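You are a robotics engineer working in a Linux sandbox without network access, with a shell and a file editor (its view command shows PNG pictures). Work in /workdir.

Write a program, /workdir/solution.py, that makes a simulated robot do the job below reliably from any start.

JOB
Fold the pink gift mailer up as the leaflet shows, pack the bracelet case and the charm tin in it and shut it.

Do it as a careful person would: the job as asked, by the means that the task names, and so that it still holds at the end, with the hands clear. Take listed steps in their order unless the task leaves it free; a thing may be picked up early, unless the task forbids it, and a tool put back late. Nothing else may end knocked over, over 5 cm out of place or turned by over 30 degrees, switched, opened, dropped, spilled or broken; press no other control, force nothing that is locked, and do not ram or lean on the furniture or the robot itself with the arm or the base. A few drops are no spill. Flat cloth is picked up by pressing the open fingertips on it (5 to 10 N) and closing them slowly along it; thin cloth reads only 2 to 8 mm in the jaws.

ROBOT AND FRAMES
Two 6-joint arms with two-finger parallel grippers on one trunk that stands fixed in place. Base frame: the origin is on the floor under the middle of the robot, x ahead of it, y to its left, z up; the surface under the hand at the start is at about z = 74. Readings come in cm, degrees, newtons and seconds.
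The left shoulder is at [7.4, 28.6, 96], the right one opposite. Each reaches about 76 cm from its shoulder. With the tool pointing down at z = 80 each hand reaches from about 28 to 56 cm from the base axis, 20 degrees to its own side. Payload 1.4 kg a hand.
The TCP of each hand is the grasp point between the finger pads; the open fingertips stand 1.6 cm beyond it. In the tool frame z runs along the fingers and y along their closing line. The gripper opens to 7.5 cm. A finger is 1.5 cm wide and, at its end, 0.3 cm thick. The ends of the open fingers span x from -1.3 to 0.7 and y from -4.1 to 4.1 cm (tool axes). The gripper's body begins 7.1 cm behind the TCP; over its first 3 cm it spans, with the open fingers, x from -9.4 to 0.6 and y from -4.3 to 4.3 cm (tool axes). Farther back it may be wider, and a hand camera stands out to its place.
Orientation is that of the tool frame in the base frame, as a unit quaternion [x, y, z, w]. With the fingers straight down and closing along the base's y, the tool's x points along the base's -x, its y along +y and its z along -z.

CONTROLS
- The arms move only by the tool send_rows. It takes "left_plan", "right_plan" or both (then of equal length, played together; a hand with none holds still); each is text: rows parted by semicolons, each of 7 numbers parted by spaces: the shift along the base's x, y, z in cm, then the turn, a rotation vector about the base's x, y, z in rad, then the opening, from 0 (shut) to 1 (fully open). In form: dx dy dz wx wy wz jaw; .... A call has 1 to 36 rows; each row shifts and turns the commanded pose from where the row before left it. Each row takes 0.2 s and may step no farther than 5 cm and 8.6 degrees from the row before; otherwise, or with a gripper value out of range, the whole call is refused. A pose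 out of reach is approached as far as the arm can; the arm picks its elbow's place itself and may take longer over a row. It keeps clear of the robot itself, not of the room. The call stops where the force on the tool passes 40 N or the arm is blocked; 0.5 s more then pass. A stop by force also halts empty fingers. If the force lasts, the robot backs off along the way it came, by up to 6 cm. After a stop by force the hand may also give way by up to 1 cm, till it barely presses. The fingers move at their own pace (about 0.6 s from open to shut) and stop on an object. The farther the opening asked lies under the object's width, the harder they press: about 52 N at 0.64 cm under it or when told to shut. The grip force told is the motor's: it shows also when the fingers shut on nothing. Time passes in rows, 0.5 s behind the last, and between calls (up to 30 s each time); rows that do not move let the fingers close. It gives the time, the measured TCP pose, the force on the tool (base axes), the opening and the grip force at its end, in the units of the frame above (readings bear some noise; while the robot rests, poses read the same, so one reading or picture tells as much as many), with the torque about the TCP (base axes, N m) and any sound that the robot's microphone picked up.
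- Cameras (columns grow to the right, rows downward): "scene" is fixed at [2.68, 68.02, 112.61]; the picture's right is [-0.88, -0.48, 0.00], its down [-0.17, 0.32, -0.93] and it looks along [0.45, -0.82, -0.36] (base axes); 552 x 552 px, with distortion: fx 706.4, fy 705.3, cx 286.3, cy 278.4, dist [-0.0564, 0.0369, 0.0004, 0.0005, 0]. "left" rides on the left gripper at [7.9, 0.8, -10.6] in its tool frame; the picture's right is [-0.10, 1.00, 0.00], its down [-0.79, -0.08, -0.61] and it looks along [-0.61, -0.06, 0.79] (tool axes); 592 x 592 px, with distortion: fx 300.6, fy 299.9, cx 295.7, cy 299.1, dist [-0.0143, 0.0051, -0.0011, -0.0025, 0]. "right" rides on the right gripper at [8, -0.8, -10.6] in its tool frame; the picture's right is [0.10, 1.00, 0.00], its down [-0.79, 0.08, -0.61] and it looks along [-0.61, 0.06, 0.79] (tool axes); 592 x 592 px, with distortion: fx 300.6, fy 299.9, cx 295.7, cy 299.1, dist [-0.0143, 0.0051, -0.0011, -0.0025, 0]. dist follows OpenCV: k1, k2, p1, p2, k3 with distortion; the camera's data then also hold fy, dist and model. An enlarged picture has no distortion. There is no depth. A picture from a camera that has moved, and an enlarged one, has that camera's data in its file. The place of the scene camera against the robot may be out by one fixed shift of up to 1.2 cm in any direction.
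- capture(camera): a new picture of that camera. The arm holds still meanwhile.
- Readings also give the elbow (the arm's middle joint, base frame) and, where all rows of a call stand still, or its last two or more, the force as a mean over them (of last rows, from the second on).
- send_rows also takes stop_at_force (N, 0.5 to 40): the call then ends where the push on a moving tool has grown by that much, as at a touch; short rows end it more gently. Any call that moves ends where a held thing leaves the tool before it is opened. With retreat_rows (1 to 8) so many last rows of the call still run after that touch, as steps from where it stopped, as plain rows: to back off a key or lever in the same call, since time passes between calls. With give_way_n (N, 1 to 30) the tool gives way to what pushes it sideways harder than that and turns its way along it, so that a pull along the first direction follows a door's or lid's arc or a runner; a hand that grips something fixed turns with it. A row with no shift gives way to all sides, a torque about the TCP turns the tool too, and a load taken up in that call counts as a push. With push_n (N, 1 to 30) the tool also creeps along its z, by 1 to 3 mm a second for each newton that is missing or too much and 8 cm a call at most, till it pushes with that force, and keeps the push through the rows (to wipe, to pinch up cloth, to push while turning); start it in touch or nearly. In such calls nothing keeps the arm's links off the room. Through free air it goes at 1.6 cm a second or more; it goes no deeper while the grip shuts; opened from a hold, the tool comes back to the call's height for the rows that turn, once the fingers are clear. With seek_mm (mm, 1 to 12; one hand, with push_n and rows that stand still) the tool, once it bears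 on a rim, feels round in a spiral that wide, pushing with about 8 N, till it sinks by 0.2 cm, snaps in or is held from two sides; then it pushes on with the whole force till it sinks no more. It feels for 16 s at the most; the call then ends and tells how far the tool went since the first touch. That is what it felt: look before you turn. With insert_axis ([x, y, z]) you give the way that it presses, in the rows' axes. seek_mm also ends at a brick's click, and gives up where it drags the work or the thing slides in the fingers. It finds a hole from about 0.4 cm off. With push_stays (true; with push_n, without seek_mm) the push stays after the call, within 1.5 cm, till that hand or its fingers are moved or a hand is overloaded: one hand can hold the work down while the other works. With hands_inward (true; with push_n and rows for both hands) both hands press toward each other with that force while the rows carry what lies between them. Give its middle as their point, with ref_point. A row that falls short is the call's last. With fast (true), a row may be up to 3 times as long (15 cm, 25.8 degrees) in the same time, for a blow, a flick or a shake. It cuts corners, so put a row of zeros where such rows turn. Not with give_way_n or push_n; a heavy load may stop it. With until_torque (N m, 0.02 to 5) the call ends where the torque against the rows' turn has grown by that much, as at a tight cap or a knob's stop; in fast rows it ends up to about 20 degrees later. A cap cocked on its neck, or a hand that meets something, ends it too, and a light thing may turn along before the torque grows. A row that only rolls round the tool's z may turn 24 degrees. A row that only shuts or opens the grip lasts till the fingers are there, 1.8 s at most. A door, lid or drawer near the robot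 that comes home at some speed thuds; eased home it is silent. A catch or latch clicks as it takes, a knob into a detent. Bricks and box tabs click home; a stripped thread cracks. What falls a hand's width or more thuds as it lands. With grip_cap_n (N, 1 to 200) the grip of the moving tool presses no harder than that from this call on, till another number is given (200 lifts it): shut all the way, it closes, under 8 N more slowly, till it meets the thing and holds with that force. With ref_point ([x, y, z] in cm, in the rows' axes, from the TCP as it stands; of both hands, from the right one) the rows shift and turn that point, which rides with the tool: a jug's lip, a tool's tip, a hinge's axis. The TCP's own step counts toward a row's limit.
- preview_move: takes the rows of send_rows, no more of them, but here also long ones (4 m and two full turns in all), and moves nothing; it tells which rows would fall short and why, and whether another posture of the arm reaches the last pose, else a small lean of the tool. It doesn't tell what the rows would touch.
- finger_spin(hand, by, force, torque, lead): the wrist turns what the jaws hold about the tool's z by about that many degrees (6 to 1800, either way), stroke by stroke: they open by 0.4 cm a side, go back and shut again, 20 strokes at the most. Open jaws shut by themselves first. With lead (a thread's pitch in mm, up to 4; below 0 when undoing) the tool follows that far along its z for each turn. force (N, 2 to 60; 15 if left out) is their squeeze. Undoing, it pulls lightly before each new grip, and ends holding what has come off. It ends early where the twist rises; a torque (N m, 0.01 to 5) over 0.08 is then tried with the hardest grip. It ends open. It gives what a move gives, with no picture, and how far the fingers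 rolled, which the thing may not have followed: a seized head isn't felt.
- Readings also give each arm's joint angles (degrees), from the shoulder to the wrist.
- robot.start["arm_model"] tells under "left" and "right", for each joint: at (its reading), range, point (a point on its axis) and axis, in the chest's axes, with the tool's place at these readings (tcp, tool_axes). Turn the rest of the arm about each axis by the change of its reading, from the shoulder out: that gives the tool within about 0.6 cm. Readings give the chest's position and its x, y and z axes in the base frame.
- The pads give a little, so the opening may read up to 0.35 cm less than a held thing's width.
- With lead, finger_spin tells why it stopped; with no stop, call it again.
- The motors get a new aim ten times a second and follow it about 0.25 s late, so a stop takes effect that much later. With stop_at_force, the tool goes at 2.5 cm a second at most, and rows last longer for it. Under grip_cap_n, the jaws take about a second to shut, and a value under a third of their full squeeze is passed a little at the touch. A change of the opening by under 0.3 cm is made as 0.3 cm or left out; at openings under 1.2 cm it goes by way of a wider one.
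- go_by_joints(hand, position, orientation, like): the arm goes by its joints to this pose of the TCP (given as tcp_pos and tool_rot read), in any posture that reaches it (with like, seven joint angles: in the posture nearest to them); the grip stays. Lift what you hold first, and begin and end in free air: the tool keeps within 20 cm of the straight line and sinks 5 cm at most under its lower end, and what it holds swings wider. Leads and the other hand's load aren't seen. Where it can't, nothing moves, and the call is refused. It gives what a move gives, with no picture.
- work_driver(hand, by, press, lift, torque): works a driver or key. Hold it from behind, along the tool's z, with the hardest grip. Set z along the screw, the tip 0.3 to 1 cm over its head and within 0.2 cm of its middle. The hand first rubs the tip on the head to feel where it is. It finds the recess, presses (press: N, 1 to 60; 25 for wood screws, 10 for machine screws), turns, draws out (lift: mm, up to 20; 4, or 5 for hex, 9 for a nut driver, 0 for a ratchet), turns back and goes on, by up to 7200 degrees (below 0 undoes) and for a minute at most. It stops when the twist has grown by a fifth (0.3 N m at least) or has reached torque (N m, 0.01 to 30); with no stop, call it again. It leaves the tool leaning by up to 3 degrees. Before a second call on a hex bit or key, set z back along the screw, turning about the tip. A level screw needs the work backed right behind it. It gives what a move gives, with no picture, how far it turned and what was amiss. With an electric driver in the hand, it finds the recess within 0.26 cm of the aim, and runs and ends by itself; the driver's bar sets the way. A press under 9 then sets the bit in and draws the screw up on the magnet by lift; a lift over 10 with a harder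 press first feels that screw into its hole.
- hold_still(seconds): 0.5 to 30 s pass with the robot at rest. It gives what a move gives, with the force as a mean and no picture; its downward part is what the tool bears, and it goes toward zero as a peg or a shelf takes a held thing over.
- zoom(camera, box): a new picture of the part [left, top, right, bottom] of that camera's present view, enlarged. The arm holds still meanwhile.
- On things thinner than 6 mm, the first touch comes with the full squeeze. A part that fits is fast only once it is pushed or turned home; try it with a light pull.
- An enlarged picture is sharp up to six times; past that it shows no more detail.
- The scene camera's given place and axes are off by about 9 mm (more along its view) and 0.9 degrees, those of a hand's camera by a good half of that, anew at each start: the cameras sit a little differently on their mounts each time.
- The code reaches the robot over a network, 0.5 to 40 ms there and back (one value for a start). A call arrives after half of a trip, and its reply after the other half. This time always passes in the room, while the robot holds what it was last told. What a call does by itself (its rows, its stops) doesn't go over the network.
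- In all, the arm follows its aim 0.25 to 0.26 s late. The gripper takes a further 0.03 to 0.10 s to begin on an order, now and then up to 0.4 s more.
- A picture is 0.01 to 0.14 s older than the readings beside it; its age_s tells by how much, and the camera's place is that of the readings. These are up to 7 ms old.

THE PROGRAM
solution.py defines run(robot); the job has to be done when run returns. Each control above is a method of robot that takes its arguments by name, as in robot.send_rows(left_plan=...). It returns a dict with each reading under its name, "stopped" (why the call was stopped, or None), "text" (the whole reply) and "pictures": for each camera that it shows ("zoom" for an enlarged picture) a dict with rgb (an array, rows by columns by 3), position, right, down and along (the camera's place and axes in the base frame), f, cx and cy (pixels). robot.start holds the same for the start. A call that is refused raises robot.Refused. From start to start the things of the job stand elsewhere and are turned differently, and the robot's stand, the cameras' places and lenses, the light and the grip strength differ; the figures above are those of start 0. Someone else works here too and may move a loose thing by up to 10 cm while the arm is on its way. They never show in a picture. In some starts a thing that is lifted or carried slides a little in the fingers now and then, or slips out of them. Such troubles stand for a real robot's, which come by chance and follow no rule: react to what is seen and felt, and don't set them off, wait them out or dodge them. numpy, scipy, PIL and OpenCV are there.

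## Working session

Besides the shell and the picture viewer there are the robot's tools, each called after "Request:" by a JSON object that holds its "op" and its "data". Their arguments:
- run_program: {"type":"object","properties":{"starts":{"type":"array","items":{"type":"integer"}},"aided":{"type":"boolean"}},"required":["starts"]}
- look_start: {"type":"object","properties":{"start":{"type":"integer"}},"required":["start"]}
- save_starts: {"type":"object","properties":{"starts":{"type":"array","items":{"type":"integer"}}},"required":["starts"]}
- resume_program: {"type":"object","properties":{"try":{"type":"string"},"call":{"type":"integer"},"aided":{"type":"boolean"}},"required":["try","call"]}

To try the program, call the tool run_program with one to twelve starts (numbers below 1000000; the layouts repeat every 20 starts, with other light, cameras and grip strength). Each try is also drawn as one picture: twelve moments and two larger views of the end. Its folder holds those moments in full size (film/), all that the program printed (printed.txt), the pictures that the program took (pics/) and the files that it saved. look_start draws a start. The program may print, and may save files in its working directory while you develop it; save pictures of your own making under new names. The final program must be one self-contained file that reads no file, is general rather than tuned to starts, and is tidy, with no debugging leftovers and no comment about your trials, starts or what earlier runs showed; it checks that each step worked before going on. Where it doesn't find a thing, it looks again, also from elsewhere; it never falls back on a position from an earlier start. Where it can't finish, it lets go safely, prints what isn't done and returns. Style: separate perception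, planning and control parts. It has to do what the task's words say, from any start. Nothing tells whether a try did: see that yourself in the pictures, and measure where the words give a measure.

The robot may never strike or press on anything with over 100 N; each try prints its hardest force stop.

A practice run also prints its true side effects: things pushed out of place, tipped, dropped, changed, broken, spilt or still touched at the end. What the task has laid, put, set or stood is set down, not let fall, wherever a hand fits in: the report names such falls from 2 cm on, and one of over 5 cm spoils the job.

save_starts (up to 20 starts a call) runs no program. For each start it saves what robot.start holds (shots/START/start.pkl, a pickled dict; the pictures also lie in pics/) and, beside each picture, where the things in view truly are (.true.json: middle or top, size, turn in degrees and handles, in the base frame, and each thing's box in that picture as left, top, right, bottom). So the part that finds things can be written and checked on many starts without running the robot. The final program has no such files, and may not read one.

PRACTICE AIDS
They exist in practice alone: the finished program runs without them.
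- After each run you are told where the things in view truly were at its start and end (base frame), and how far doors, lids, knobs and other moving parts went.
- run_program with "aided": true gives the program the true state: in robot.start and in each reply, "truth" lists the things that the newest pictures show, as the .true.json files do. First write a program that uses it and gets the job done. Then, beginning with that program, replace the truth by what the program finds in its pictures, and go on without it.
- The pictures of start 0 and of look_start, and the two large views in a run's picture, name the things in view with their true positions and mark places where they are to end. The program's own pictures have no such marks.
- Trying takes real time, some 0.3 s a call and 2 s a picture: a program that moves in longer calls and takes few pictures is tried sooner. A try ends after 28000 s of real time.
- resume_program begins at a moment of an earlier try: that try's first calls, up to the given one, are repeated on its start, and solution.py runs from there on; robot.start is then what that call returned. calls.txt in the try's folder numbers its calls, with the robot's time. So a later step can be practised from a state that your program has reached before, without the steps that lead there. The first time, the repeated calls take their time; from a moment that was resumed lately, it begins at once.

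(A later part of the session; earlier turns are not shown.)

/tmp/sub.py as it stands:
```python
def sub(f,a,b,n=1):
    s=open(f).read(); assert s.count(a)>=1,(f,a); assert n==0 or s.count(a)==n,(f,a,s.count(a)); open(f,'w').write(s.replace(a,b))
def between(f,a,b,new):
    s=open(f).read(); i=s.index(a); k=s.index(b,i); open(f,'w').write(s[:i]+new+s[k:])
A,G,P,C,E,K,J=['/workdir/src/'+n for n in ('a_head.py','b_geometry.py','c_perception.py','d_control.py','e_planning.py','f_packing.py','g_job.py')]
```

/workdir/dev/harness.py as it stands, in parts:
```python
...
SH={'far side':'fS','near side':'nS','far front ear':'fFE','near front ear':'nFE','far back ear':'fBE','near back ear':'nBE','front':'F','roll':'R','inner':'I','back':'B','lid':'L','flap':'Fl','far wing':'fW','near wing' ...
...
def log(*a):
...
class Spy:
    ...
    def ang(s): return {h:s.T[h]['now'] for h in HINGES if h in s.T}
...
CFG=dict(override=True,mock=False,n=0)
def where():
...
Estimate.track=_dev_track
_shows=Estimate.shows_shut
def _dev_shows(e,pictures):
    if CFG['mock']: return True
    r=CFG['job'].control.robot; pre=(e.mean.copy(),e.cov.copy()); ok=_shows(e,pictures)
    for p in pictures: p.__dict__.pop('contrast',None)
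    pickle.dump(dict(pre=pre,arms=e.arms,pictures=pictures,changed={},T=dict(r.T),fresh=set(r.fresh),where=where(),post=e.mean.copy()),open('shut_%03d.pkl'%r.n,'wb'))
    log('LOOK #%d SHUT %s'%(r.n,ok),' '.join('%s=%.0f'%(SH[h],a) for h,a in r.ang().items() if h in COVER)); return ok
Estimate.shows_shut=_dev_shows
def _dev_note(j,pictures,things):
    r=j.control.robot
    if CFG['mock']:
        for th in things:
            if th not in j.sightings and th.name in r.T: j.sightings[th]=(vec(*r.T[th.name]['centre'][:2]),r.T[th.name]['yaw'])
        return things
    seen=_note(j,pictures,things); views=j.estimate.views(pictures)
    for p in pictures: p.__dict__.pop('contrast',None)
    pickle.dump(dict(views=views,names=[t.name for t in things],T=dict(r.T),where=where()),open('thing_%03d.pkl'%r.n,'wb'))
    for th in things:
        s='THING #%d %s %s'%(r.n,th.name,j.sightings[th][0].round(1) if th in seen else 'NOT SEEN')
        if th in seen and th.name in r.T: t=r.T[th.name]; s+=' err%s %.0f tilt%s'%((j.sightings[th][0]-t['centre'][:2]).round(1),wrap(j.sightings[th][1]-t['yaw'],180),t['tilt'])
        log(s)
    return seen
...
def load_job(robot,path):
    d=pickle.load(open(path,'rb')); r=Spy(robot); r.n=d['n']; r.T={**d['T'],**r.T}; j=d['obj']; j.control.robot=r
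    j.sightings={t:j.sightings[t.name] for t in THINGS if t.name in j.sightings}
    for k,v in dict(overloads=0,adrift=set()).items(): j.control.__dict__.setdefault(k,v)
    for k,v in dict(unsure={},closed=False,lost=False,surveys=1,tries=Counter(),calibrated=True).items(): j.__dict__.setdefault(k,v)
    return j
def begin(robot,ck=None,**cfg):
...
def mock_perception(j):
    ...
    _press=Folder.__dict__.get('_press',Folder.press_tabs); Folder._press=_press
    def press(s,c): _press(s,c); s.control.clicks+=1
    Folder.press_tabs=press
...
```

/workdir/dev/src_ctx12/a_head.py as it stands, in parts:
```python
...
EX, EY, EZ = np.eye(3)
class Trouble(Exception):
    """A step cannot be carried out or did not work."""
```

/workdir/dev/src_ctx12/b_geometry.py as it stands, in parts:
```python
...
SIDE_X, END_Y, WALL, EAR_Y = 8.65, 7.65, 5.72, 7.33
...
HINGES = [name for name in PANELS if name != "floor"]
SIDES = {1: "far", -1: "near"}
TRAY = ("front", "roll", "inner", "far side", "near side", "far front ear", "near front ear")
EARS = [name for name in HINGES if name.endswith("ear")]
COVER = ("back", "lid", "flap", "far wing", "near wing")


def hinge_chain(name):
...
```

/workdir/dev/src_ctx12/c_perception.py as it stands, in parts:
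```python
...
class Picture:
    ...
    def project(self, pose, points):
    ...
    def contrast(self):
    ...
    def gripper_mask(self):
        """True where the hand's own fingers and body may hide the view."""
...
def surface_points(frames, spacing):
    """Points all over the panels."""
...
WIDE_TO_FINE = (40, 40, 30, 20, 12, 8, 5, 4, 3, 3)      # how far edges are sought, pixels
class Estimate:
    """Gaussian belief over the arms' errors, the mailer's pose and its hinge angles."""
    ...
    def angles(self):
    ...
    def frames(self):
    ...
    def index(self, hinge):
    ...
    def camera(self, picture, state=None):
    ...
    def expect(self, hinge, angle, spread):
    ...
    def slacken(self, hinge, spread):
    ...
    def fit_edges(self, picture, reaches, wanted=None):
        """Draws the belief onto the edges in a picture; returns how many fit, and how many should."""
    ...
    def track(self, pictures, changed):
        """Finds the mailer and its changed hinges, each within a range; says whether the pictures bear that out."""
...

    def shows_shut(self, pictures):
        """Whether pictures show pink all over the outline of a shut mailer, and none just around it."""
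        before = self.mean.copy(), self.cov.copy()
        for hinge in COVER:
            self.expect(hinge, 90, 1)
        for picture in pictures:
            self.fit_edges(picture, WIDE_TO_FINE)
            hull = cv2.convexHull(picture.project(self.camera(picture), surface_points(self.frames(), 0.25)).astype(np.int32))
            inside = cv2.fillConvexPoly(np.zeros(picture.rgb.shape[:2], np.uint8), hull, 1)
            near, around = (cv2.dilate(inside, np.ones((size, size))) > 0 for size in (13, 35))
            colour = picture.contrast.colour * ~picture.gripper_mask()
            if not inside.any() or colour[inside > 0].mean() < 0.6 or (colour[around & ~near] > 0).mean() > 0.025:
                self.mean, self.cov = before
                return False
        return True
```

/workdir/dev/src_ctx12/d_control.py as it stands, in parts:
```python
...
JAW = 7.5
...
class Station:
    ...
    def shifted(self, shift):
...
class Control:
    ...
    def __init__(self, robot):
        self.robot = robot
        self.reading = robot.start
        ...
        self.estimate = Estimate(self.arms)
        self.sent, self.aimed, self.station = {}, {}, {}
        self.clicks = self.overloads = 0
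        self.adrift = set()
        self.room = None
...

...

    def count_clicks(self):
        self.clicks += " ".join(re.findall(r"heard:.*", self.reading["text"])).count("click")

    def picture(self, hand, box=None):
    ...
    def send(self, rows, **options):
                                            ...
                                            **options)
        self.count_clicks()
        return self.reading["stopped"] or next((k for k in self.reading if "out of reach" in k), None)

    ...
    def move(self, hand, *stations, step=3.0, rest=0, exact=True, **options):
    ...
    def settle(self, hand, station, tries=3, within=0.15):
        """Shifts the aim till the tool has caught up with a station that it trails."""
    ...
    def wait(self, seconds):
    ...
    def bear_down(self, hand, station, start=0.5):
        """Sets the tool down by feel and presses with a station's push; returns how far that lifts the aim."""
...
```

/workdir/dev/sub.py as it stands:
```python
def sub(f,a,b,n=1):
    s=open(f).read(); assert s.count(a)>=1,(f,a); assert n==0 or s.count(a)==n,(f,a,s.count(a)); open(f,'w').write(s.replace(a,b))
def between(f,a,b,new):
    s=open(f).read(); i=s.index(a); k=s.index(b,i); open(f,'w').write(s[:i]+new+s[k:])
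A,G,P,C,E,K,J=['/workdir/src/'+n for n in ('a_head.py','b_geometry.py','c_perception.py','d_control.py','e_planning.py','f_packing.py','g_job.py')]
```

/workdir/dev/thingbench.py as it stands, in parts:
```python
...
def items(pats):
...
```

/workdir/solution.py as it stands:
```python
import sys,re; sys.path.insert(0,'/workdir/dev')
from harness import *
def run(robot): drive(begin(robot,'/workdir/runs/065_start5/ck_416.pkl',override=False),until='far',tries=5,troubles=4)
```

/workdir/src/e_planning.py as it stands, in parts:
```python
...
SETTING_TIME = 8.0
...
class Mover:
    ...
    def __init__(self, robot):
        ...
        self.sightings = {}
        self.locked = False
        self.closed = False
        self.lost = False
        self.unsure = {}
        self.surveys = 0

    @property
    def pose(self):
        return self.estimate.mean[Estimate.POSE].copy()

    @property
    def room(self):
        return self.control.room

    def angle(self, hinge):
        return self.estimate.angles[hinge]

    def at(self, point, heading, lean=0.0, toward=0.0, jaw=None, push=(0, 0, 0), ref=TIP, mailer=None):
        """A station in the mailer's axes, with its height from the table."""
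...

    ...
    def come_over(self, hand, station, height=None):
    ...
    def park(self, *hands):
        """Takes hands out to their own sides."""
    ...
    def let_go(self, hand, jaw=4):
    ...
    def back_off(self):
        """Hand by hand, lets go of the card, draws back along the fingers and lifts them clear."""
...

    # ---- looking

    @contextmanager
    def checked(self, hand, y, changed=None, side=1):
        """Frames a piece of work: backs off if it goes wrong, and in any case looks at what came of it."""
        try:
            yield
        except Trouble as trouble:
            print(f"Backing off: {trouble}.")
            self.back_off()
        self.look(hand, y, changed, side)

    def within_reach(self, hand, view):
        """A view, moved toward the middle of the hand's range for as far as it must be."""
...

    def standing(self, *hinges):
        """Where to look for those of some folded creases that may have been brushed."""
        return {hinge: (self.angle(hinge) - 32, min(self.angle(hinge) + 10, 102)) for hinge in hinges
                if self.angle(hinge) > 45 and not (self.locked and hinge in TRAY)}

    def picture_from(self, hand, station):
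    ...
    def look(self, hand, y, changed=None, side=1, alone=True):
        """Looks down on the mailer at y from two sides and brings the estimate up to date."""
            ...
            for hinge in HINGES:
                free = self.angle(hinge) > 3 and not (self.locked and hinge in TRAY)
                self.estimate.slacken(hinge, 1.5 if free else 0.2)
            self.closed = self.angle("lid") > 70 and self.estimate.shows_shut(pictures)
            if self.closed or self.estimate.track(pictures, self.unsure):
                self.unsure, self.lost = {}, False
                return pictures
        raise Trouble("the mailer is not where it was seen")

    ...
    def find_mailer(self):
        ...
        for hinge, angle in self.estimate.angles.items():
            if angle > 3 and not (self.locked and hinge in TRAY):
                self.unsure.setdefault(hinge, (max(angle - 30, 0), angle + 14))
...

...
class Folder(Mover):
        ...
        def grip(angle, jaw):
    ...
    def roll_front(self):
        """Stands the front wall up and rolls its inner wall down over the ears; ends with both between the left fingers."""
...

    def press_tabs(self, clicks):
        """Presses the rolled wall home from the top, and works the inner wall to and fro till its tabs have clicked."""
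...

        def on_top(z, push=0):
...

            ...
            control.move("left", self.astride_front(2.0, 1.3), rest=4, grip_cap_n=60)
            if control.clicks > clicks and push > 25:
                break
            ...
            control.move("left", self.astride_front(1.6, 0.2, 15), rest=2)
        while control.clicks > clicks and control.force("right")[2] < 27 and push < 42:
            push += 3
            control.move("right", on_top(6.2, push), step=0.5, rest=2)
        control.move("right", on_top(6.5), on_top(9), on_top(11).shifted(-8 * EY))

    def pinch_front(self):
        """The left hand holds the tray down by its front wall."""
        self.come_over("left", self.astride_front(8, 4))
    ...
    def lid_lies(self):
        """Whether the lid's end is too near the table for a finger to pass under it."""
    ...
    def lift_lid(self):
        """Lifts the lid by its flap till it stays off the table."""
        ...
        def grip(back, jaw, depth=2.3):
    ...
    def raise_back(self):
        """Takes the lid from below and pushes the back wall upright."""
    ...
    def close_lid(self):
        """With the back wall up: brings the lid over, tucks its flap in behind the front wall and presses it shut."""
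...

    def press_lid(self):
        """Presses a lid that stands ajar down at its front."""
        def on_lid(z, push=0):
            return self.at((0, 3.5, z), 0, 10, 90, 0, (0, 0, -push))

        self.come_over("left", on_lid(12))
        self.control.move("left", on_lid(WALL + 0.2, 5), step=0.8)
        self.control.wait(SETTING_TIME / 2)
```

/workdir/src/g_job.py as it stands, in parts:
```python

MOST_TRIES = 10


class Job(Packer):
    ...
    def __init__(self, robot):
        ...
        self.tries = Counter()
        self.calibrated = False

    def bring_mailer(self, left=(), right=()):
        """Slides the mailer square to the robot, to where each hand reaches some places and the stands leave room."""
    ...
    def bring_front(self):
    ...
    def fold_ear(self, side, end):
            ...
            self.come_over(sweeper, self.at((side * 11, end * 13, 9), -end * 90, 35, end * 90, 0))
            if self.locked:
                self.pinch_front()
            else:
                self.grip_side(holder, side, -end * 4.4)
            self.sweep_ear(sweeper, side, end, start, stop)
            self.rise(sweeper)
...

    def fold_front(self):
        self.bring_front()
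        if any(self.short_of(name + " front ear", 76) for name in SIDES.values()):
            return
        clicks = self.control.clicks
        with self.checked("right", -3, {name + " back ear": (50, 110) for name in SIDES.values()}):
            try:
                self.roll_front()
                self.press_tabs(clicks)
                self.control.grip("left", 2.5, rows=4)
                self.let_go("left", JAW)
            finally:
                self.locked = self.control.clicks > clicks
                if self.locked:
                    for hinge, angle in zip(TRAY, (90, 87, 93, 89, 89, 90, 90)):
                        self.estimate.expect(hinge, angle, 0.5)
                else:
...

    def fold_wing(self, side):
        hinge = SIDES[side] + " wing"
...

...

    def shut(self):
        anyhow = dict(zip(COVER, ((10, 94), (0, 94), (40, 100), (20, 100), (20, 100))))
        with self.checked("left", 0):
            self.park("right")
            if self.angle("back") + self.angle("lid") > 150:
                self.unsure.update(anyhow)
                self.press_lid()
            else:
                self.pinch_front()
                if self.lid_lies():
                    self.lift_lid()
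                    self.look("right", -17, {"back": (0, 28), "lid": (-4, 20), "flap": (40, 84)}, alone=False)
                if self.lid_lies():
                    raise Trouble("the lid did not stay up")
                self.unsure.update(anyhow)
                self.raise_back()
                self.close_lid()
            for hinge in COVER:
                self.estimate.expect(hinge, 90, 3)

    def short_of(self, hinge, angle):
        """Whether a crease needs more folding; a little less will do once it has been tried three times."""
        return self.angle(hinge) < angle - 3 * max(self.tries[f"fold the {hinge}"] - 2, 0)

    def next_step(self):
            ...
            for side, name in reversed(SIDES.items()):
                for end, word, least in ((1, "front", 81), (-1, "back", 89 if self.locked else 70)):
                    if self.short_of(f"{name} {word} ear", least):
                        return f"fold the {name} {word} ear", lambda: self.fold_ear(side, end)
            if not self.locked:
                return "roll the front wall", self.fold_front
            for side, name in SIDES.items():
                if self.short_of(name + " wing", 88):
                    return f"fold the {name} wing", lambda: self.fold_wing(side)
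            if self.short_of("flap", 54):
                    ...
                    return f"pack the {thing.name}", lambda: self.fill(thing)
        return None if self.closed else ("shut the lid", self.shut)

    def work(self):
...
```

```bash
cd /workdir; python3 - <<'E'
import sys; sys.path.insert(0,'dev')
from sub import *
sub(G,'''TRAY = ("front", "roll", "inner", "far side", "near side", "far front ear", "near front ear")
EARS = [name for name in HINGES if name.endswith("ear")]
COVER = ("back", "lid", "flap", "far wing", "near wing")
''','''EARS = [name for name in HINGES if name.endswith("ear")]
TRAY = {"front": 90, "roll": 86, "inner": 94, "far side": 89, "near side": 89, "far front ear": 90, "near front ear": 90}
COVER = {"back": 90, "lid": 90, "flap": 90, "far wing": 90, "near wing": 90}
''')
s=open(P).read(); i=s.index('    def shows_shut(self, pictures):')
open(P,'w').write(s[:i]+'''    def shows(self, pictures, angles):
        """Whether pictures show pink all over the mailer with some hinges at these angles, and none just around it."""
        before = self.mean.copy(), self.cov.copy()
        for hinge, angle in angles.items():
            self.expect(hinge, angle, 1)
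        for picture in pictures:
            self.fit_edges(picture, WIDE_TO_FINE)
            pixels = picture.project(self.camera(picture), surface_points(self.frames(), 0.25))
            dots, shown = np.zeros(picture.rgb.shape[:2], np.uint8), ~picture.gripper_mask()
            dots[tuple(pixels[picture.inside(pixels)].round().astype(int).T[::-1])] = 1
            inside, near, around = ((cv2.dilate(dots, np.ones((size, size))) > 0) & shown for size in (3, 15, 37))
            pink = picture.contrast.colour > 0
            if not inside.any() or pink[inside].mean() < 0.75 or pink[around & ~near].mean() > 0.04:
                self.mean, self.cov = before
                return False
        return True
''')
sub(C,'''        self.clicks = self.overloads = 0
''','''        self.clicked = False
        self.overloads = 0
''')
sub(C,'''    def count_clicks(self):
        self.clicks += " ".join(re.findall(r"heard:.*", self.reading["text"])).count("click")
''','''    def listen(self):
        self.clicked |= bool(re.search(r"heard:.*click", self.reading["text"]))
''')
sub(C,'self.count_clicks()','self.listen()',2)
sub(E,'''        self.locked = False
        self.closed = False
        self.lost = False
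        self.unsure = {}
''','''        self.lost = False
        self.fixed = set()      # hinges that are held in place
        self.unsure = {}        # hinges that the next look has to find, each within a range
        self.hoped = {}         # angles at which the next look may show them held
''')
sub(E,'''    def angle(self, hinge):
''','''    @property
    def locked(self):
        return "front" in self.fixed

    @property
    def closed(self):
        return "lid" in self.fixed

    def angle(self, hinge):
''')
sub(E,'''                if self.angle(hinge) > 45 and not (self.locked and hinge in TRAY)}
''','''                if self.angle(hinge) > 45 and hinge not in self.fixed}

    def fix(self, angles):
        """Notes that some hinges are held at these angles."""
        for hinge, angle in angles.items():
            self.estimate.expect(hinge, angle, 0.5)
            self.unsure.pop(hinge, None)
        self.fixed.update(angles)
''')
sub(E,'''                free = self.angle(hinge) > 3 and not (self.locked and hinge in TRAY)
                self.estimate.slacken(hinge, 1.5 if free else 0.2)
            self.closed = self.angle("lid") > 70 and self.estimate.shows_shut(pictures)
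            if self.closed or self.estimate.track(pictures, self.unsure):
                self.unsure, self.lost = {}, False
''','''                self.estimate.slacken(hinge, 1.5 if self.angle(hinge) > 3 and hinge not in self.fixed else 0.2)
            if self.hoped and self.estimate.shows(pictures, self.hoped):
                self.fix(self.hoped)
            if self.closed or self.estimate.track(pictures, self.unsure):
                self.unsure, self.hoped, self.lost = {}, {}, False
''')
sub(E,'''            if angle > 3 and not (self.locked and hinge in TRAY):''','''            if angle > 3 and hinge not in self.fixed:''')
sub(E,'''    @contextmanager
    def checked(self, hand, y, changed=None, side=1):
        """Frames a piece of work: backs off if it goes wrong, and in any case looks at what came of it."""
        try:
            yield
        except Trouble as trouble:
            print(f"Backing off: {trouble}.")
            self.back_off()
        self.look(hand, y, changed, side)
''','''    @contextmanager
    def checked(self, hand, y, changed=None, side=1):
        """Frames a piece of work, and looks at what came of it even if it went wrong."""
        with self.guarded():
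            yield
        self.look(hand, y, changed, side)
''')
sub(E,'''    # ---- looking
''','''    @contextmanager
    def guarded(self):
        """Frames a piece of work, and backs off if it goes wrong."""
        try:
            yield
        except Trouble as trouble:
            print(f"Backing off: {trouble}.")
            self.back_off()

    # ---- looking
''')
sub(E,'def press_tabs(self, clicks):','def press_tabs(self):')
sub(E,'if control.clicks > clicks and push > 25:','if control.clicked and push > 25:')
sub(E,'while control.clicks > clicks and control.force','while control.clicked and control.force')
sub(E,'''        control.move("right", on_top(6.5), on_top(9), on_top(11).shifted(-8 * EY))
''','''        control.move("right", on_top(6.5), on_top(9), on_top(11).shifted(-8 * EY))
        control.grip("left", 2.5, rows=4)
        self.let_go("left", JAW)
''')
between(E,'    def press_lid(self):','        self.control.wait(SETTING_TIME / 2)\n' if False else '        self.come_over("left", on_lid(12))','''    def press_lid(self):
        """Presses the lid down at its front, till its flap and wings are all the way in."""
        def on_lid(z, push=0):
            return self.at((0, 3.5, z), 0, 10, 90, 0, (0, 0, -push))

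''')
sub(E,'''        self.control.move("left", on_lid(WALL + 0.2, 5), step=0.8)
        self.control.wait(SETTING_TIME / 2)
''','''        self.control.move("left", on_lid(WALL + 1.5), step=0.8)
        self.control.bear_down("left", on_lid(WALL, 10), 1.2)
        self.control.wait(SETTING_TIME)
        self.control.move("left", on_lid(WALL + 2), step=0.8)
''')
between(J,'    def fold_front(self):','    def fold_wing(self, side):','''    def fold_front(self):
        self.bring_front()
        if any(self.short_of(name + " front ear", 76) for name in SIDES.values()):
            return
        with self.guarded():
            self.pinch_front() if self.locked else self.roll_front()
            self.press_tabs()
        if self.control.clicked:
            self.fix(TRAY)
        else:
            self.fixed, self.hoped = set(), TRAY
            self.estimate.expect("front", 52, 4)
            self.look("left", 6, self.standing(*EARS) | {"front": (0, 70), "roll": (0, 60), "inner": (6, 90)})
        self.look("right", -3, {name + " back ear": (50, 110) for name in SIDES.values()})

''')
between(J,'    def shut(self):','    def short_of(','''    def shut(self):
        with self.checked("left", 0):
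            self.park("right")
            self.pinch_front()
            if self.lid_lies():
                self.lift_lid()
                self.look("right", -17, {"back": (0, 28), "lid": (-4, 20), "flap": (40, 84)}, alone=False)
            if self.lid_lies():
                raise Trouble("the lid did not stay up")
            self.unsure.update(COVER_RANGES)
            self.raise_back()
            self.close_lid()
            for hinge, angle in COVER.items():
                self.estimate.expect(hinge, angle, 3)
            self.hoped = COVER

    def press_shut(self):
        with self.checked("left", 0, COVER_RANGES):
            self.fixed, self.hoped = self.fixed - set(COVER), COVER
            self.park("right")
            self.press_lid()
            self.pressed = True

''')
sub(J,'''MOST_TRIES = 10
''','''MOST_TRIES = 10
COVER_RANGES = {"back": (10, 94), "lid": (0, 94), "flap": (40, 100), "far wing": (20, 100), "near wing": (20, 100)}
''')
sub(J,'''        self.calibrated = False

''','''        self.calibrated = self.pressed = False

''')
sub(J,'''            if not self.locked:
                return "roll the front wall", self.fold_front
''','''            if not self.locked:
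                return "roll the front wall", self.fold_front
            if not self.control.clicked:
                return "press the tabs home", self.fold_front
''')
sub(J,'''        return None if self.closed else ("shut the lid", self.shut)
''','''        if self.angle("back") + self.angle("lid") < 150:
            return "shut the lid", self.shut
        return None if self.closed and self.pressed else ("press the lid home", self.press_shut)
''')
H='/workdir/dev/harness.py'
between(H,'_shows=Estimate.shows_shut','def _dev_note','''_shows=Estimate.shows
def _dev_shows(e,pictures,angles):
    if CFG['mock']: return True
    r=CFG['job'].control.robot; pre=(e.mean.copy(),e.cov.copy()); ok=_shows(e,pictures,angles)
    for p in pictures: p.__dict__.pop('contrast',None)
    pickle.dump(dict(pre=pre,arms=e.arms,pictures=pictures,changed={},angles=angles,T=dict(r.T),fresh=set(r.fresh),where=where(),post=e.mean.copy()),open('shut_%03d.pkl'%r.n,'wb'))
    log('LOOK #%d SHOWS %s'%(r.n,ok),' '.join('%s=%.0f'%(SH[h],a) for h,a in r.ang().items() if h in angles)); return ok
Estimate.shows=_dev_shows
''')
sub(H,'''    def press(s,c): _press(s,c); s.control.clicks+=1''','''    def press(s): _press(s); s.control.clicked=True''')
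sub(H,'''    for k,v in dict(unsure={},closed=False,lost=False,surveys=1,tries=Counter(),calibrated=True).items(): j.__dict__.setdefault(k,v)
''','''    j.control.__dict__.setdefault('clicked',j.__dict__.get('locked',False))
    for k,v in dict(unsure={},hoped={},pressed=False,fixed=set(TRAY) if j.__dict__.get('locked') else set(),lost=False,surveys=1,tries=Counter(),calibrated=True).items(): j.__dict__.setdefault(k,v)
    if j.__dict__.get('closed'): j.fixed|=set(COVER)
''')
E
cat > /tmp/shows.py <<'E'
import sys; sys.path.insert(0,'/workdir/dev')
from harness import *
import harness
def stats(d,angles):
    e=Estimate(d['arms']); e.mean,e.cov=d['pre'][0].copy(),d['pre'][1].copy()
    for h,a in angles.items(): e.expect(h,a,1)
    out=[]
    for picture in d['pictures']:
        e.fit_edges(picture, WIDE_TO_FINE)
        pixels = picture.project(e.camera(picture), surface_points(e.frames(), 0.25))
        dots, shown = np.zeros(picture.rgb.shape[:2], np.uint8), ~picture.gripper_mask()
        dots[tuple(pixels[picture.inside(pixels)].round().astype(int).T[::-1])] = 1
        inside, near, around = ((cv2.dilate(dots, np.ones((size, size))) > 0) & shown for size in (3, 15, 37))
        pink = picture.contrast.colour > 0
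        out.append('%.2f %.3f'%(pink[inside].mean(),pink[around&~near].mean()))
    return out
for f in sys.argv[2:]:
    d=pickle.load(open(f,'rb')); T=d['T']
    if len(d['pre'][0])!=71: continue
    A=COVER if sys.argv[1]=='c' else TRAY
    if sys.argv[1]=='t' and (d['pictures'][0].hand!='left' or T['near front ear']['now']<70 or T['back']['now']>30): continue
    print(f,stats(d,A),' '.join('%s=%.0f'%(SH[h],T[h]['now']) for h in list(A)[:3]))
E
python3 /tmp/shows.py c runs/*/shut_*.pkl; python3 /tmp/shows.py t runs/065_start{5,8,0}/look_[4-9]*.pkl
```

```text
runs/063_start11/shut_1226.pkl ['0.97 0.000', '0.97 0.000'] B=88 L=91 Fl=89
runs/063_start12/shut_763.pkl ['0.98 0.000', '0.97 0.000'] B=88 L=89 Fl=90
runs/063_start4/shut_845.pkl ['0.97 0.000', '0.97 0.000'] B=88 L=89 Fl=90
runs/064_start17/shut_872.pkl ['0.99 0.000', '0.98 0.000'] B=89 L=91 Fl=88
runs/064_start19/shut_716.pkl ['0.97 0.000', '0.99 0.000'] B=89 L=89 Fl=91
runs/064_start43/shut_1219.pkl ['0.94 0.000', '0.97 0.000'] B=88 L=89 Fl=90
runs/064_start7/shut_1059.pkl ['0.97 0.000', '0.97 0.000'] B=88 L=91 Fl=88
runs/065_start0/shut_924.pkl ['0.99 0.001', '0.98 0.000'] B=88 L=92 Fl=88
runs/065_start2/shut_924.pkl ['0.98 0.000', '0.97 0.000'] B=88 L=89 Fl=90
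runs/065_start27/shut_978.pkl ['0.97 0.000', '0.98 0.000'] B=88 L=87 Fl=92
runs/065_start8/shut_714.pkl ['0.98 0.000', '0.98 0.000'] B=88 L=90 Fl=90
runs/065_start5/look_522.pkl ['0.99 0.000', '0.99 0.000'] F=90 R=74 I=105
runs/065_start5/look_543.pkl ['0.98 0.000', '0.99 0.000'] F=90 R=72 I=107
runs/065_start5/look_564.pkl ['0.98 0.002', '0.99 0.000'] F=90 R=71 I=108
runs/065_start5/look_585.pkl ['0.99 0.440', '0.98 0.205'] F=52 R=41 I=63
runs/065_start5/look_617.pkl ['0.99 0.314', '0.99 0.325'] F=51 R=41 I=63
runs/065_start5/look_638.pkl ['0.99 0.398', '0.98 0.205'] F=53 R=38 I=57
runs/065_start5/look_670.pkl ['0.99 0.235', '0.98 0.233'] F=50 R=38 I=57
runs/065_start5/look_689.pkl ['0.97 0.359', '0.98 0.521'] F=17 R=36 I=56
runs/065_start5/look_709.pkl ['0.97 0.395', '0.99 0.525'] F=16 R=36 I=56
runs/065_start8/look_662.pkl ['0.94 0.000', '0.95 0.000'] F=90 R=77 I=102
runs/065_start0/look_407.pkl ['0.99 0.343', '0.99 0.494'] F=0 R=1 I=8
runs/065_start0/look_586.pkl ['0.99 0.000', '0.99 0.000'] F=90 R=87 I=92
runs/065_start0/look_731.pkl ['0.99 0.000', '0.99 0.000'] F=90 R=87 I=92
runs/065_start0/look_793.pkl ['0.99 0.000', '0.99 0.000'] F=90 R=87 I=92
runs/065_start0/look_872.pkl ['0.93 0.000', '0.93 0.000'] F=90 R=87 I=92
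```

```bash
cd /workdir; python3 - <<'E'
import sys; sys.path.insert(0,'dev')
from sub import *
sub(J,'''            self.pinch_front() if self.locked else self.roll_front()
''','''            if self.locked:
                self.pinch_front()
            else:
                self.roll_front()
''')
sub(J,'''            if not self.locked:
                return "roll the front wall", self.fold_front
            if not self.control.clicked:
                return "press the tabs home", self.fold_front
''','''            if not self.control.clicked:
                return "roll the front wall and lock its tabs", self.fold_front
''')
sub(J,'89 if self.locked else 70','89 if self.control.clicked else 70')
E
NL=4 dev/allmock.sh 0 12; cat src/*.py > solution.py; python3 -m pyflakes solution.py 2>&1 | head; wc solution.py
```

```text
== 0: [ 41.2 -7.4 -25. ][35. 6. 0.][40. 6. 0.][37. 6. 0.][39. 6. 0.] DONE #701 t=993 n=17
CLOSE call 296 ['right'] hands 9.1 body 3.8 table 0.6 stand 20.3 fold_front:121 > press_tabs:438
CLOSE call 300 ['right'] hands 9.1 body 3.8 table 0.6 stand 20.3 fold_front:121 > press_tabs:438
CLOSE call 304 ['right'] hands 9.1 body 3.8 table 0.6 stand 20.3 fold_front:121 > press_tabs:438
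== 12: [ 45.3 4.5 -20. ][39. 9. 0.] DONE #635 t=903 n=18
CLOSE call 232 ['right'] hands 8.2 body 6.1 table 0.4 stand 24.4 fold_front:121 > press_tabs:438
CLOSE call 236 ['right'] hands 8.2 body 6.1 table 0.4 stand 24.4 fold_front:121 > press_tabs:438
CLOSE call 240 ['right'] hands 8.9 body 5.9 table 0.2 stand 24.6 fold_front:121 > press_tabs:438
CLOSE call 244 ['right'] hands 8.9 body 5.9 table 0.2 stand 24.6 fold_front:121 > press_tabs:438
python3.13: No module named pyflakes
  2172  12667 109832 solution.py
```

Request:
{"op": "run_program", "data": {"starts": [105,106]}}

```text
start 105: the program ran to its end; ended at 1493 s after 873 calls; force stops 0; side effects: none; picture: runs/067_start105/film.png
truly, at the start (base frame, cm): pink gift mailer middle [36.6, 1.1, 74.1], turned 158.0 degrees; bracelet case middle [42.3, -43.4, 74.9], turned 80.0 degrees; pink gift mailer inside top [36.5, 1.0, 74.3], turned 158.0 degrees; charm tin middle [35.3, 30.6, 74.8], turned 37.0 degrees; pink gift mailer right front ear middle [29.8, 15.0, 74.1], turned to -0.0 degrees (shut 90.0, open 0.0); pink gift mailer right side middle [25.9, 5.5, 74.1], turned to -0.0 degrees (shut 90.0, open 0.0); pink gift mailer front wall middle [40.6, 10.9, 74.1], turned to -0.0 degrees (shut 90.0, open 0.0); pink gift mailer wall top middle [41.8, 13.8, 74.1], turned to -0.0 degrees (shut 90.0, open 0.0); pink gift mailer inner wall middle [42.9, 16.8, 74.1], turned to -0.0 degrees (shut 90.0, open 0.0); pink gift mailer lid middle [28.9, -17.9, 74.1], turned to 0.0 degrees (shut 90.0, open 0.0); pink gift mailer right back ear middle [22.1, -4.0, 74.1], turned to 0.0 degrees (shut 90.0, open 0.0); pink gift mailer lid flap middle [25.3, -26.7, 74.1], turned to 0.0 degrees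 (shut 90.0, open 0.0); pink gift mailer back wall middle [32.6, -8.6, 74.1], turned to -0.0 degrees (shut 90.0, open 0.0); pink gift mailer right lid wing middle [19.1, -14.3, 74.1], turned to 0.0 degrees (shut 90.0, open 0.0); pink gift mailer left lid wing middle [38.4, -22.1, 74.1], turned to 0.0 degrees (shut 90.0, open 0.0); pink gift mailer left front ear middle [51.1, 6.3, 74.1], turned to -0.0 degrees (shut 90.0, open 0.0)
truly, at the end (base frame, cm): pink gift mailer middle [40.2, 7.7, 74.1], turned -179.0 degrees; pink gift mailer inside top [40.2, 7.5, 74.3], turned -179.0 degrees; pink gift mailer wall top middle [40.1, 15.0, 79.9], turned to 76.9 degrees (shut 90.0, open 0.0); pink gift mailer front wall middle [40.1, 15.4, 77.0], turned to 89.7 degrees (shut 90.0, open 0.0); pink gift mailer inner wall middle [40.1, 14.7, 77.2], turned to 102.2 degrees (shut 90.0, open 0.0); pink gift mailer lid flap middle [40.1, 14.2, 76.8], turned to 85.3 degrees (shut 90.0, open 0.0); pink gift mailer left front ear middle [45.8, 15.1, 77.0], turned to 89.6 degrees (shut 90.0, open 0.0); pink gift mailer right side middle [31.6, 7.6, 77.0], turned to 89.7 degrees (shut 90.0, open 0.0); pink gift mailer right lid wing middle [32.2, 7.1, 77.3], turned to 94.0 degrees (shut 90.0, open 0.0); pink gift mailer lid middle [40.2, 7.0, 79.5], turned to 94.6 degrees (shut 90.0, open 0.0); folding leaflet middle [65.1, 29.0, 87.3], turned 90.0 degrees; pink gift mailer left lid wing middle [48.3, 7.4, 77.3], turned to 92.2 degrees (shut 90.0, open 0.0); pink gift mailer left side middle [48.9, 7.8, 77.0], turned to 89.7 degrees (shut 90.0, open 0.0); pink gift mailer right back ear middle [34.6, 0.3, 77.0], turned to 89.5 degrees (shut 90.0, open 0.0); pink gift mailer back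 wall middle [40.3, -0.1, 77.0], turned to 88.1 degrees (shut 90.0, open 0.0); pink gift mailer left back ear middle [46.1, 0.4, 77.0], turned to 89.5 degrees (shut 90.0, open 0.0)
truly, parts that move: pink gift mailer right front ear turns from 90 (shut) to 0 (open) degrees: -0 at the start, -8.8 to 161.3 on the way, 89.6 at the end; pink gift mailer right side turns from 90 (shut) to 0 (open) degrees: -0 at the start, -0 to 139.1 on the way, 89.7 at the end; pink gift mailer front wall turns from 90 (shut) to 0 (open) degrees: -0 at the start, -0.2 to 90.5 on the way, 89.7 at the end; pink gift mailer wall top turns from 90 (shut) to 0 (open) degrees: -0 at the start, -0 to 80.3 on the way, 76.9 at the end; pink gift mailer inner wall turns from 90 (shut) to 0 (open) degrees: -0 at the start, -0.9 to 121 on the way, 102.2 at the end; pink gift mailer lid turns from 90 (shut) to 0 (open) degrees: 0 at the start, -0.8 to 94.6 on the way, 94.6 at the end; pink gift mailer right back ear turns from 90 (shut) to 0 (open) degrees: 0 at the start, -8.7 to 166.8 on the way, 89.5 at the end; pink gift mailer lid flap turns from 90 (shut) to 0 (open) degrees: 0 at the start, 0 to 116.4 on the way, 85.3 at the end
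The mailer is folded, packed and shut.

start 106: the program ran to its end; ended at 1495 s after 842 calls; force stops 0; side effects: none; picture: runs/067_start106/film.png
truly, at the start (base frame, cm): pink gift mailer middle [41.1, 7.3, 74.1], turned -169.0 degrees; bracelet case middle [29.4, -34.8, 74.9], turned -98.0 degrees; pink gift mailer inside top [41.1, 7.1, 74.3], turned -169.0 degrees; charm tin middle [39.3, 37.0, 74.8], turned 120.0 degrees; pink gift mailer lid flap middle [46.7, -22.2, 74.1], turned to 0.0 degrees (shut 90.0, open 0.0); pink gift mailer inner wall middle [37.9, 23.8, 74.1], turned to -0.0 degrees (shut 90.0, open 0.0); pink gift mailer right lid wing middle [34.8, -15.1, 74.1], turned to 0.0 degrees (shut 90.0, open 0.0); pink gift mailer wall top middle [38.5, 20.8, 74.1], turned to -0.0 degrees (shut 90.0, open 0.0); pink gift mailer lid middle [44.9, -12.9, 74.1], turned to 0.0 degrees (shut 90.0, open 0.0); folding leaflet middle [65.1, 34.0, 87.3], turned 90.0 degrees
truly, at the end (base frame, cm): pink gift mailer middle [39.4, 6.6, 74.1], turned -180.0 degrees; pink gift mailer inside top [39.4, 6.5, 74.3], turned -180.0 degrees; pink gift mailer wall top middle [39.4, 14.0, 79.9], turned to 76.8 degrees (shut 90.0, open 0.0); pink gift mailer front wall middle [39.4, 14.3, 77.0], turned to 89.7 degrees (shut 90.0, open 0.0); pink gift mailer inner wall middle [39.4, 13.6, 77.2], turned to 102.3 degrees (shut 90.0, open 0.0); pink gift mailer lid flap middle [39.4, 13.2, 76.8], turned to 85.2 degrees (shut 90.0, open 0.0); pink gift mailer right side middle [30.8, 6.6, 77.0], turned to 89.7 degrees (shut 90.0, open 0.0); pink gift mailer right lid wing middle [31.4, 6.1, 77.3], turned to 93.9 degrees (shut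 90.0, open 0.0); pink gift mailer lid middle [39.4, 5.9, 79.5], turned to 94.7 degrees (shut 90.0, open 0.0); folding leaflet middle [65.1, 34.0, 87.3], turned 90.0 degrees; pink gift mailer left lid wing middle [47.5, 6.2, 77.3], turned to 93.8 degrees (shut 90.0, open 0.0); pink gift mailer left side middle [48.1, 6.7, 77.0], turned to 89.7 degrees (shut 90.0, open 0.0); pink gift mailer right back ear middle [33.7, -0.7, 77.0], turned to 89.5 degrees (shut 90.0, open 0.0); pink gift mailer back wall middle [39.5, -1.1, 77.0], turned to 87.9 degrees (shut 90.0, open 0.0); pink gift mailer left back ear middle [45.2, -0.7, 77.0], turned to 89.5 degrees (shut 90.0, open 0.0)
truly, parts that move: pink gift mailer lid flap turns from 90 (shut) to 0 (open) degrees: 0 at the start, 0 to 113.6 on the way, 85.2 at the end; pink gift mailer inner wall turns from 90 (shut) to 0 (open) degrees: -0 at the start, -0.9 to 121.2 on the way, 102.3 at the end; pink gift mailer right lid wing turns from 90 (shut) to 0 (open) degrees: 0 at the start, 0 to 158.3 on the way, 93.9 at the end; pink gift mailer wall top turns from 90 (shut) to 0 (open) degrees: -0 at the start, -0 to 80.4 on the way, 76.8 at the end; pink gift mailer lid turns from 90 (shut) to 0 (open) degrees: 0 at the start, -0.7 to 94.7 on the way, 94.7 at the end; pink gift mailer front wall turns from 90 (shut) to 0 (open) degrees: -0 at the start, -0.2 to 90.5 on the way, 89.7 at the end; pink gift mailer right front ear turns from 90 (shut) to 0 (open) degrees: -0 at the start, -8.1 to 166.3 on the way, 89.6 at the end; pink gift mailer left front ear turns from 90 (shut) to 0 (open) degrees: -0 at the start, -7.4 to 149.8 on the way, 89.6 at the end
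Backing off: a move was cut short: stopped in row 3 (right hand): the arm was blocked; the commanded pose is now the measured one.
The mailer is folded, packed and shut.
```

```bash
cd /workdir; cp solution.py dev/solution_safe1.py; for d in runs/06[3-5]_*; do echo "$d: $(grep -v LOOK $d/log.txt | grep -E ' R=[0-9]+|heard' | sed -E 's/^ *#([0-9]+) ([a-z_]+):.* R=([0-9]+).*/\3/; s/.*heard.*/CLICK/' | awk '$1>66||$1=="CLICK"' | tr '\n' ' ')"; done; grep -n "press_tabs" runs/065_start0/log.txt | cut -c1-150
```

```text
runs/063_start11: 68 69 CLICK 81 83 84 90 89 88 87 86 
runs/063_start12: 69 CLICK 80 82 84 83 82 80 79 
runs/063_start23: 
runs/063_start4: 67 69 CLICK 81 82 84 82 82 80 79 
runs/064_start17: 71 CLICK 82 83 85 88 90 88 86 85 
runs/064_start19: 68 69 74 CLICK 81 83 84 87 90 89 88 86 85 
runs/064_start43: 70 CLICK 81 82 88 90 89 87 85 84 
runs/064_start7: 68 70 CLICK 80 82 86 89 91 90 88 87 
runs/065_start0: 67 70 76 CLICK 82 83 85 86 90 89 87 85 
runs/065_start2: 71 77 79 CLICK 80 78 77 76 75 
runs/065_start27: 67 71 74 75 76 77 78 80 77 76 74 73 74 77 78 77 76 74 73 74 76 78 79 80 77 76 74 76 79 CLICK 78 76 75 
runs/065_start5: 68 70 71 72 74 76 77 78 76 75 74 72 71 67 
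runs/065_start6: 
runs/065_start8: 67 77 79 CLICK 80 78 77 75 74 
419:  #452 press_tabs:413  r[-5.7 1.6 10.7] lag[-0.2 -0.3 -0.3] F[2. 2. -0.] | R=59 I=120
420:  #453 press_tabs:414  r[-6. 7.6 7.9] lag[-0.5 -0.3 -0.1] F[-4. -4. 2.] | 
421:  #454 press_tabs:415  r[-5.8 7.8 6.5] lag[-0.3 -0.1 -0. ] F[-0. -1. 4.] | 
422:  #455 press_tabs:417  r[-6. 7.6 5.9] lag[-0.5 -0.3 -0.3] F[-3. -5. 21.] box 36.3 6.2 74.3 y0 t1 | R=60 I=119 B=-1
423:  #456 press_tabs:418  l[-0. 7.5 2. ] lag[-0. 0.2 -0. ] F[-4. 2. 1.] w1.12 g2 box 36.3 6.2 74.4 y-1 t2 | R=67 I=110 nS=88
424:  #457 press_tabs:421  l[-0.1 7.5 1.9] lag[-0.1 0.2 -0.1] F[-3. 2. 0.] w0.90 g14 box 36.3 6.3 74.3 y-1 t1 | R=70
425:  #458 press_tabs:422  l[-0. 7.6 1.6] lag[-0. 0.3 -0. ] F[2. -0. 18.] w0.88 g30 | R=76 I=104 fS=89
426:  #459 press_tabs:417  r[-6.2 7.4 5.4] lag[-0.7 -0.5 -0.8] F[-2. -5. 21.] | 
428:  #460 press_tabs:418  l[-0. 7.4 1.8] lag[-0. 0.1 -0.2] F[1. -0. -3.] w1.28 g0 | R=82 I=97
429:  #461 press_tabs:421  l[-0.1 7.5 1.8] lag[-0.1 0.2 -0.2] F[-0. 2. -0.] w0.95 g9 | R=83
430:  #462 press_tabs:422  l[0. 7.6 1.2] lag[0. 0.3 -0.4] F[-1. 1. 12.] w0.95 g10 box 36.3 6.3 74.2 y-1 t0 | 
431:  #463 press_tabs:417  r[-6.1 6.9 4.7] lag[-0.6 -1. -1.5] F[1. 2. 21.] | R=85 I=96 B=-0
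432:  #464 press_tabs:418  l[-0. 7.4 1.8] lag[-0. 0.1 -0.2] F[0. 0. -3.] w1.30 g0 | R=86 I=94
433:  #465 press_tabs:425  r[-6.1 6.8 4.6] lag[-0.6 -1.1 -1.6] F[-2. 1. 28.] | R=90 I=91 nS=89
434:  #466 press_tabs:426  r[-4.9 0.1 11. ] lag[0.6 0.2 -0. ] F[2. 3. -2.] | 
```

```bash
cd /workdir; grep -E "STEP" runs/065_start2/log.txt | sed -n 8,14p;  grep -E "STEP" runs/065_start8/log.txt | sed -n 7,12p; cat > solution.py <<'E'
import sys,re; sys.path.insert(0,'/workdir/dev')
from harness import *
def run(robot):
    j=begin(robot,'/workdir/runs/065_start5/ck_487.pkl',override=False); c=j.control; r=c.robot
    for h,a in TRAY.items(): j.estimate.expect(h,a,0.5)
    j.park('left')
    def on_top(y,z,push=0): return j.at((0,y,z),90,12,-90,0,(0,0,-push))
    j.come_over('right',on_top(7.1,9))
    for y in (7.3,6.9):
        c.move('right',on_top(y,7.2),step=1); c.settle('right',on_top(y,7.2))
        for push in (10,18,24,28,31):
            c.move('right',on_top(y,6.1,push),step=0.5,rest=2)
        c.wait(3); log('after',r.ang()['roll'],r.ang()['inner'])
    c.move('right',on_top(y,9))
E
```

```text
STEP #409 fold the far front ear  t=670 [38.1  6.1  1.4]
STEP #464 fold the far back ear  t=760 [36.4  6.   0.5]
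STEP #485 roll the front wall  t=803 [36.2  5.9  0.8]
STEP #535 fold the near back ear  t=893 [36.4  6.   0.7]
STEP #557 fold the far wing  t=940 [36.4  6.6  0.6]
STEP #651 fold the near wing  t=1103 [34.6  5.9 -0.4]
STEP #746 fold the flap  t=1272 [39.   6.7  1.8]
STEP #273 fold the near front ear  t=482 [39.2  5.8 -0.4]
STEP #293 fold the near back ear  t=529 [39.7  5.4 -1.6]
STEP #313 fold the far front ear  t=575 [39.9  5.6 -1. ]
STEP #334 fold the far back ear  t=620 [40.2  5.6 -1.4]
STEP #355 roll the front wall  t=665 [40.4  5.6 -1.8]
STEP #408 fold the far back ear  t=759 [40.5  5.6 -1.9]
```

Request:
{"op": "resume_program", "data": {"try": "065_start5", "call": 487, "aided": true}}

```text
start 5: the program ran to its end; ended at 853 s after 22 calls; force stops 0; side effects: none; picture: runs/068_start5/film.png
truly, at the start (base frame, cm): pink gift mailer middle [36.6, 1.1, 74.1], turned 158.0 degrees; bracelet case middle [42.3, -43.4, 74.9], turned 80.0 degrees; pink gift mailer inside top [36.5, 1.0, 74.3], turned 158.0 degrees; charm tin middle [35.3, 30.6, 74.8], turned 37.0 degrees; pink gift mailer back wall middle [32.6, -8.6, 74.1], turned to -0.0 degrees (shut 90.0, open 0.0); pink gift mailer lid middle [28.9, -17.9, 74.1], turned to 0.0 degrees (shut 90.0, open 0.0); pink gift mailer right front ear middle [29.8, 15.0, 74.1], turned to -0.0 degrees (shut 90.0, open 0.0); pink gift mailer right side middle [25.9, 5.5, 74.1], turned to -0.0 degrees (shut 90.0, open 0.0); pink gift mailer front wall middle [40.6, 10.9, 74.1], turned to -0.0 degrees (shut 90.0, open 0.0); pink gift mailer wall top middle [41.8, 13.8, 74.1], turned to -0.0 degrees (shut 90.0, open 0.0); pink gift mailer left lid wing middle [38.4, -22.1, 74.1], turned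 to 0.0 degrees (shut 90.0, open 0.0); pink gift mailer right lid wing middle [19.1, -14.3, 74.1], turned to 0.0 degrees (shut 90.0, open 0.0); pink gift mailer left back ear middle [43.4, -12.7, 74.1], turned to 0.0 degrees (shut 90.0, open 0.0); pink gift mailer right back ear middle [22.1, -4.0, 74.1], turned to 0.0 degrees (shut 90.0, open 0.0); pink gift mailer inner wall middle [42.9, 16.8, 74.1], turned to -0.0 degrees (shut 90.0, open 0.0); pink gift mailer lid flap middle [25.3, -26.7, 74.1], turned to 0.0 degrees (shut 90.0, open 0.0)
truly, at the end (base frame, cm): pink gift mailer middle [38.1, 6.5, 74.2], turned 178.0 degrees; bracelet case middle [42.3, -43.4, 74.9], turned 80.0 degrees; pink gift mailer inside top [38.1, 6.3, 74.3], turned 178.0 degrees; charm tin middle [35.4, 35.6, 74.8], turned 37.0 degrees; pink gift mailer wall top middle [38.4, 13.9, 79.8], turned to 91.7 degrees (shut 90.0, open 0.0); pink gift mailer inner wall middle [38.4, 13.5, 77.0], turned to 87.6 degrees (shut 90.0, open 0.0); pink gift mailer front wall middle [38.4, 14.2, 77.0], turned to 89.5 degrees (shut 90.0, open 0.0); pink gift mailer right front ear middle [32.7, 14.1, 77.0], turned to 89.6 degrees (shut 90.0, open 0.0); pink gift mailer left front ear middle [44.2, 13.6, 77.0], turned to 89.6 degrees (shut 90.0, open 0.0); pink gift mailer right side middle [29.5, 6.8, 77.0], turned to 89.6 degrees (shut 90.0, open 0.0); pink gift mailer left side middle [46.8, 6.2, 77.0], turned to 89.6 degrees (shut 90.0, open 0.0); pink gift mailer right back ear middle [32.1, -0.4, 77.0], turned to 94.3 degrees (shut 90.0, open 0.0); pink gift mailer left back ear middle [43.6, -1.1, 77.0], turned to 88.5 degrees (shut 90.0, open 0.0); pink gift mailer back wall middle [37.7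, -4.0, 74.2], turned to -0.1 degrees (shut 90.0, open 0.0); pink gift mailer lid middle [37.3, -14.0, 74.1], turned to 0.0 degrees (shut 90.0, open 0.0); pink gift mailer right lid wing middle [26.9, -13.9, 74.2], turned to 0.3 degrees (shut 90.0, open 0.0)
truly, parts that move: pink gift mailer back wall turns from 90 (shut) to 0 (open) degrees: -0 at the start, -0.9 to 0.2 on the way, -0.1 at the end; pink gift mailer lid turns from 90 (shut) to 0 (open) degrees: 0 at the start, -0.1 to 0.1 on the way, 0 at the end; pink gift mailer right front ear turns from 90 (shut) to 0 (open) degrees: -0 at the start, -0 to 97.7 on the way, 89.6 at the end; pink gift mailer right side turns from 90 (shut) to 0 (open) degrees: -0 at the start, -0 to 90.2 on the way, 89.6 at the end; pink gift mailer front wall turns from 90 (shut) to 0 (open) degrees: -0 at the start, -0 to 90.7 on the way, 89.5 at the end; pink gift mailer wall top turns from 90 (shut) to 0 (open) degrees: -0 at the start, -0 to 93 on the way, 91.7 at the end; pink gift mailer left lid wing turns from 90 (shut) to 0 (open) degrees: 0 at the start, 0 to 0.2 on the way, 0.2 at the end; pink gift mailer right lid wing turns from 90 (shut) to 0 (open) degrees: 0 at the start, 0 to 0.3 on the way, 0.3 at the end
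```

```bash
cd /workdir; cat $(ls -d runs/* | tail -1)/log.txt | cut -c1-150
```

```text
  #488 come_over:115  r[0. 6.7 9.3] lag[0. -0.4 0.3] F[-6. -9. -1.] box 37.8 5.8 74.1 y-1 t0 | F=90 R=76 I=103 fS=89 fFE=90 fBE=89 nS=89 nFE=90 nBE=94
  #489   r[1.1 8.5 7.8] lag[1.1 1.2 0.6] F[-1. -2. 2.] | 
  #490   r[-0.9 6. 6.7] lag[0. -0.4 0. ] F[6. 9. -0.] | 
  #491   r[0.2 7.6 7.2] lag[0.4 0.3 0.1] F[-3. -4. 1.] | 
  #492   r[0.1 7.4 7.4] lag[0.4 0.3 0.3] F[-1. -2. 2.] | 
  #493   r[-0.2 6.9 6. ] lag[-0.2 -0.4 -0.1] F[1. 1. 12.] | R=80 I=100
  TEXT 494 heard: click, click
  #494   r[-0.2 6.8 5.8] lag[-0.2 -0.5 -0.3] F[-3. -3. 19.] | 
  #495   r[-0.3 6.6 5.5] lag[-0.3 -0.7 -0.6] F[-2. -3. 24.] | R=83 I=96
  #496   r[-0.3 6.6 5.3] lag[-0.3 -0.7 -0.8] F[-2. -3. 27.] | R=89 I=92
  #497   r[-0.5 6.4 5. ] lag[-0.5 -0.9 -1.1] F[-1. -2. 28.] | R=90 I=90
after 93.0 87.5
  #499   r[-0. 6.6 7.1] lag[-0. -0.3 -0.1] F[-1. -2. -1.] | R=92 I=87 fS=90 nS=90
  #500   r[0.3 7.3 7.5] lag[0.3 0.2 0.2] F[-3. -5. 2.] | 
  #501   r[-0.3 6.4 6.8] lag[0. -0.4 -0.2] F[5. 9. -1.] | 
  #502   r[0.4 7.5 7.5] lag[0.5 0.3 0.2] F[-2. -4. 2.] | 
  #503   r[-0.5 5.9 5.1] lag[-0.5 -1. -1. ] F[5. 7. 1.] | 
  #504   r[-0.5 5.9 4.7] lag[-0.5 -1. -1.4] F[-2. -3. 6.] box 37.9 5.9 74.2 y-2 t0 | 
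  #505   r[-0.6 5.5 3.7] lag[-0.6 -1.4 -2.4] F[0. -0. 4.] box 38.0 6.2 74.2 y-2 t0 | 
  #506   r[-0.9 5.2 3.3] lag[-0.9 -1.7 -2.8] F[1. 1. 2.] | 
  #507   r[-1. 5. 2.8] lag[-1. -1.9 -3.3] F[2. 2. 1.] box 38.1 6.5 74.2 y-2 t0 | 
after 91.7 87.6
  #509   r[0.3 7. 8.9] lag[0.3 0.1 -0.1] F[-2. -2. 0.] | 
```

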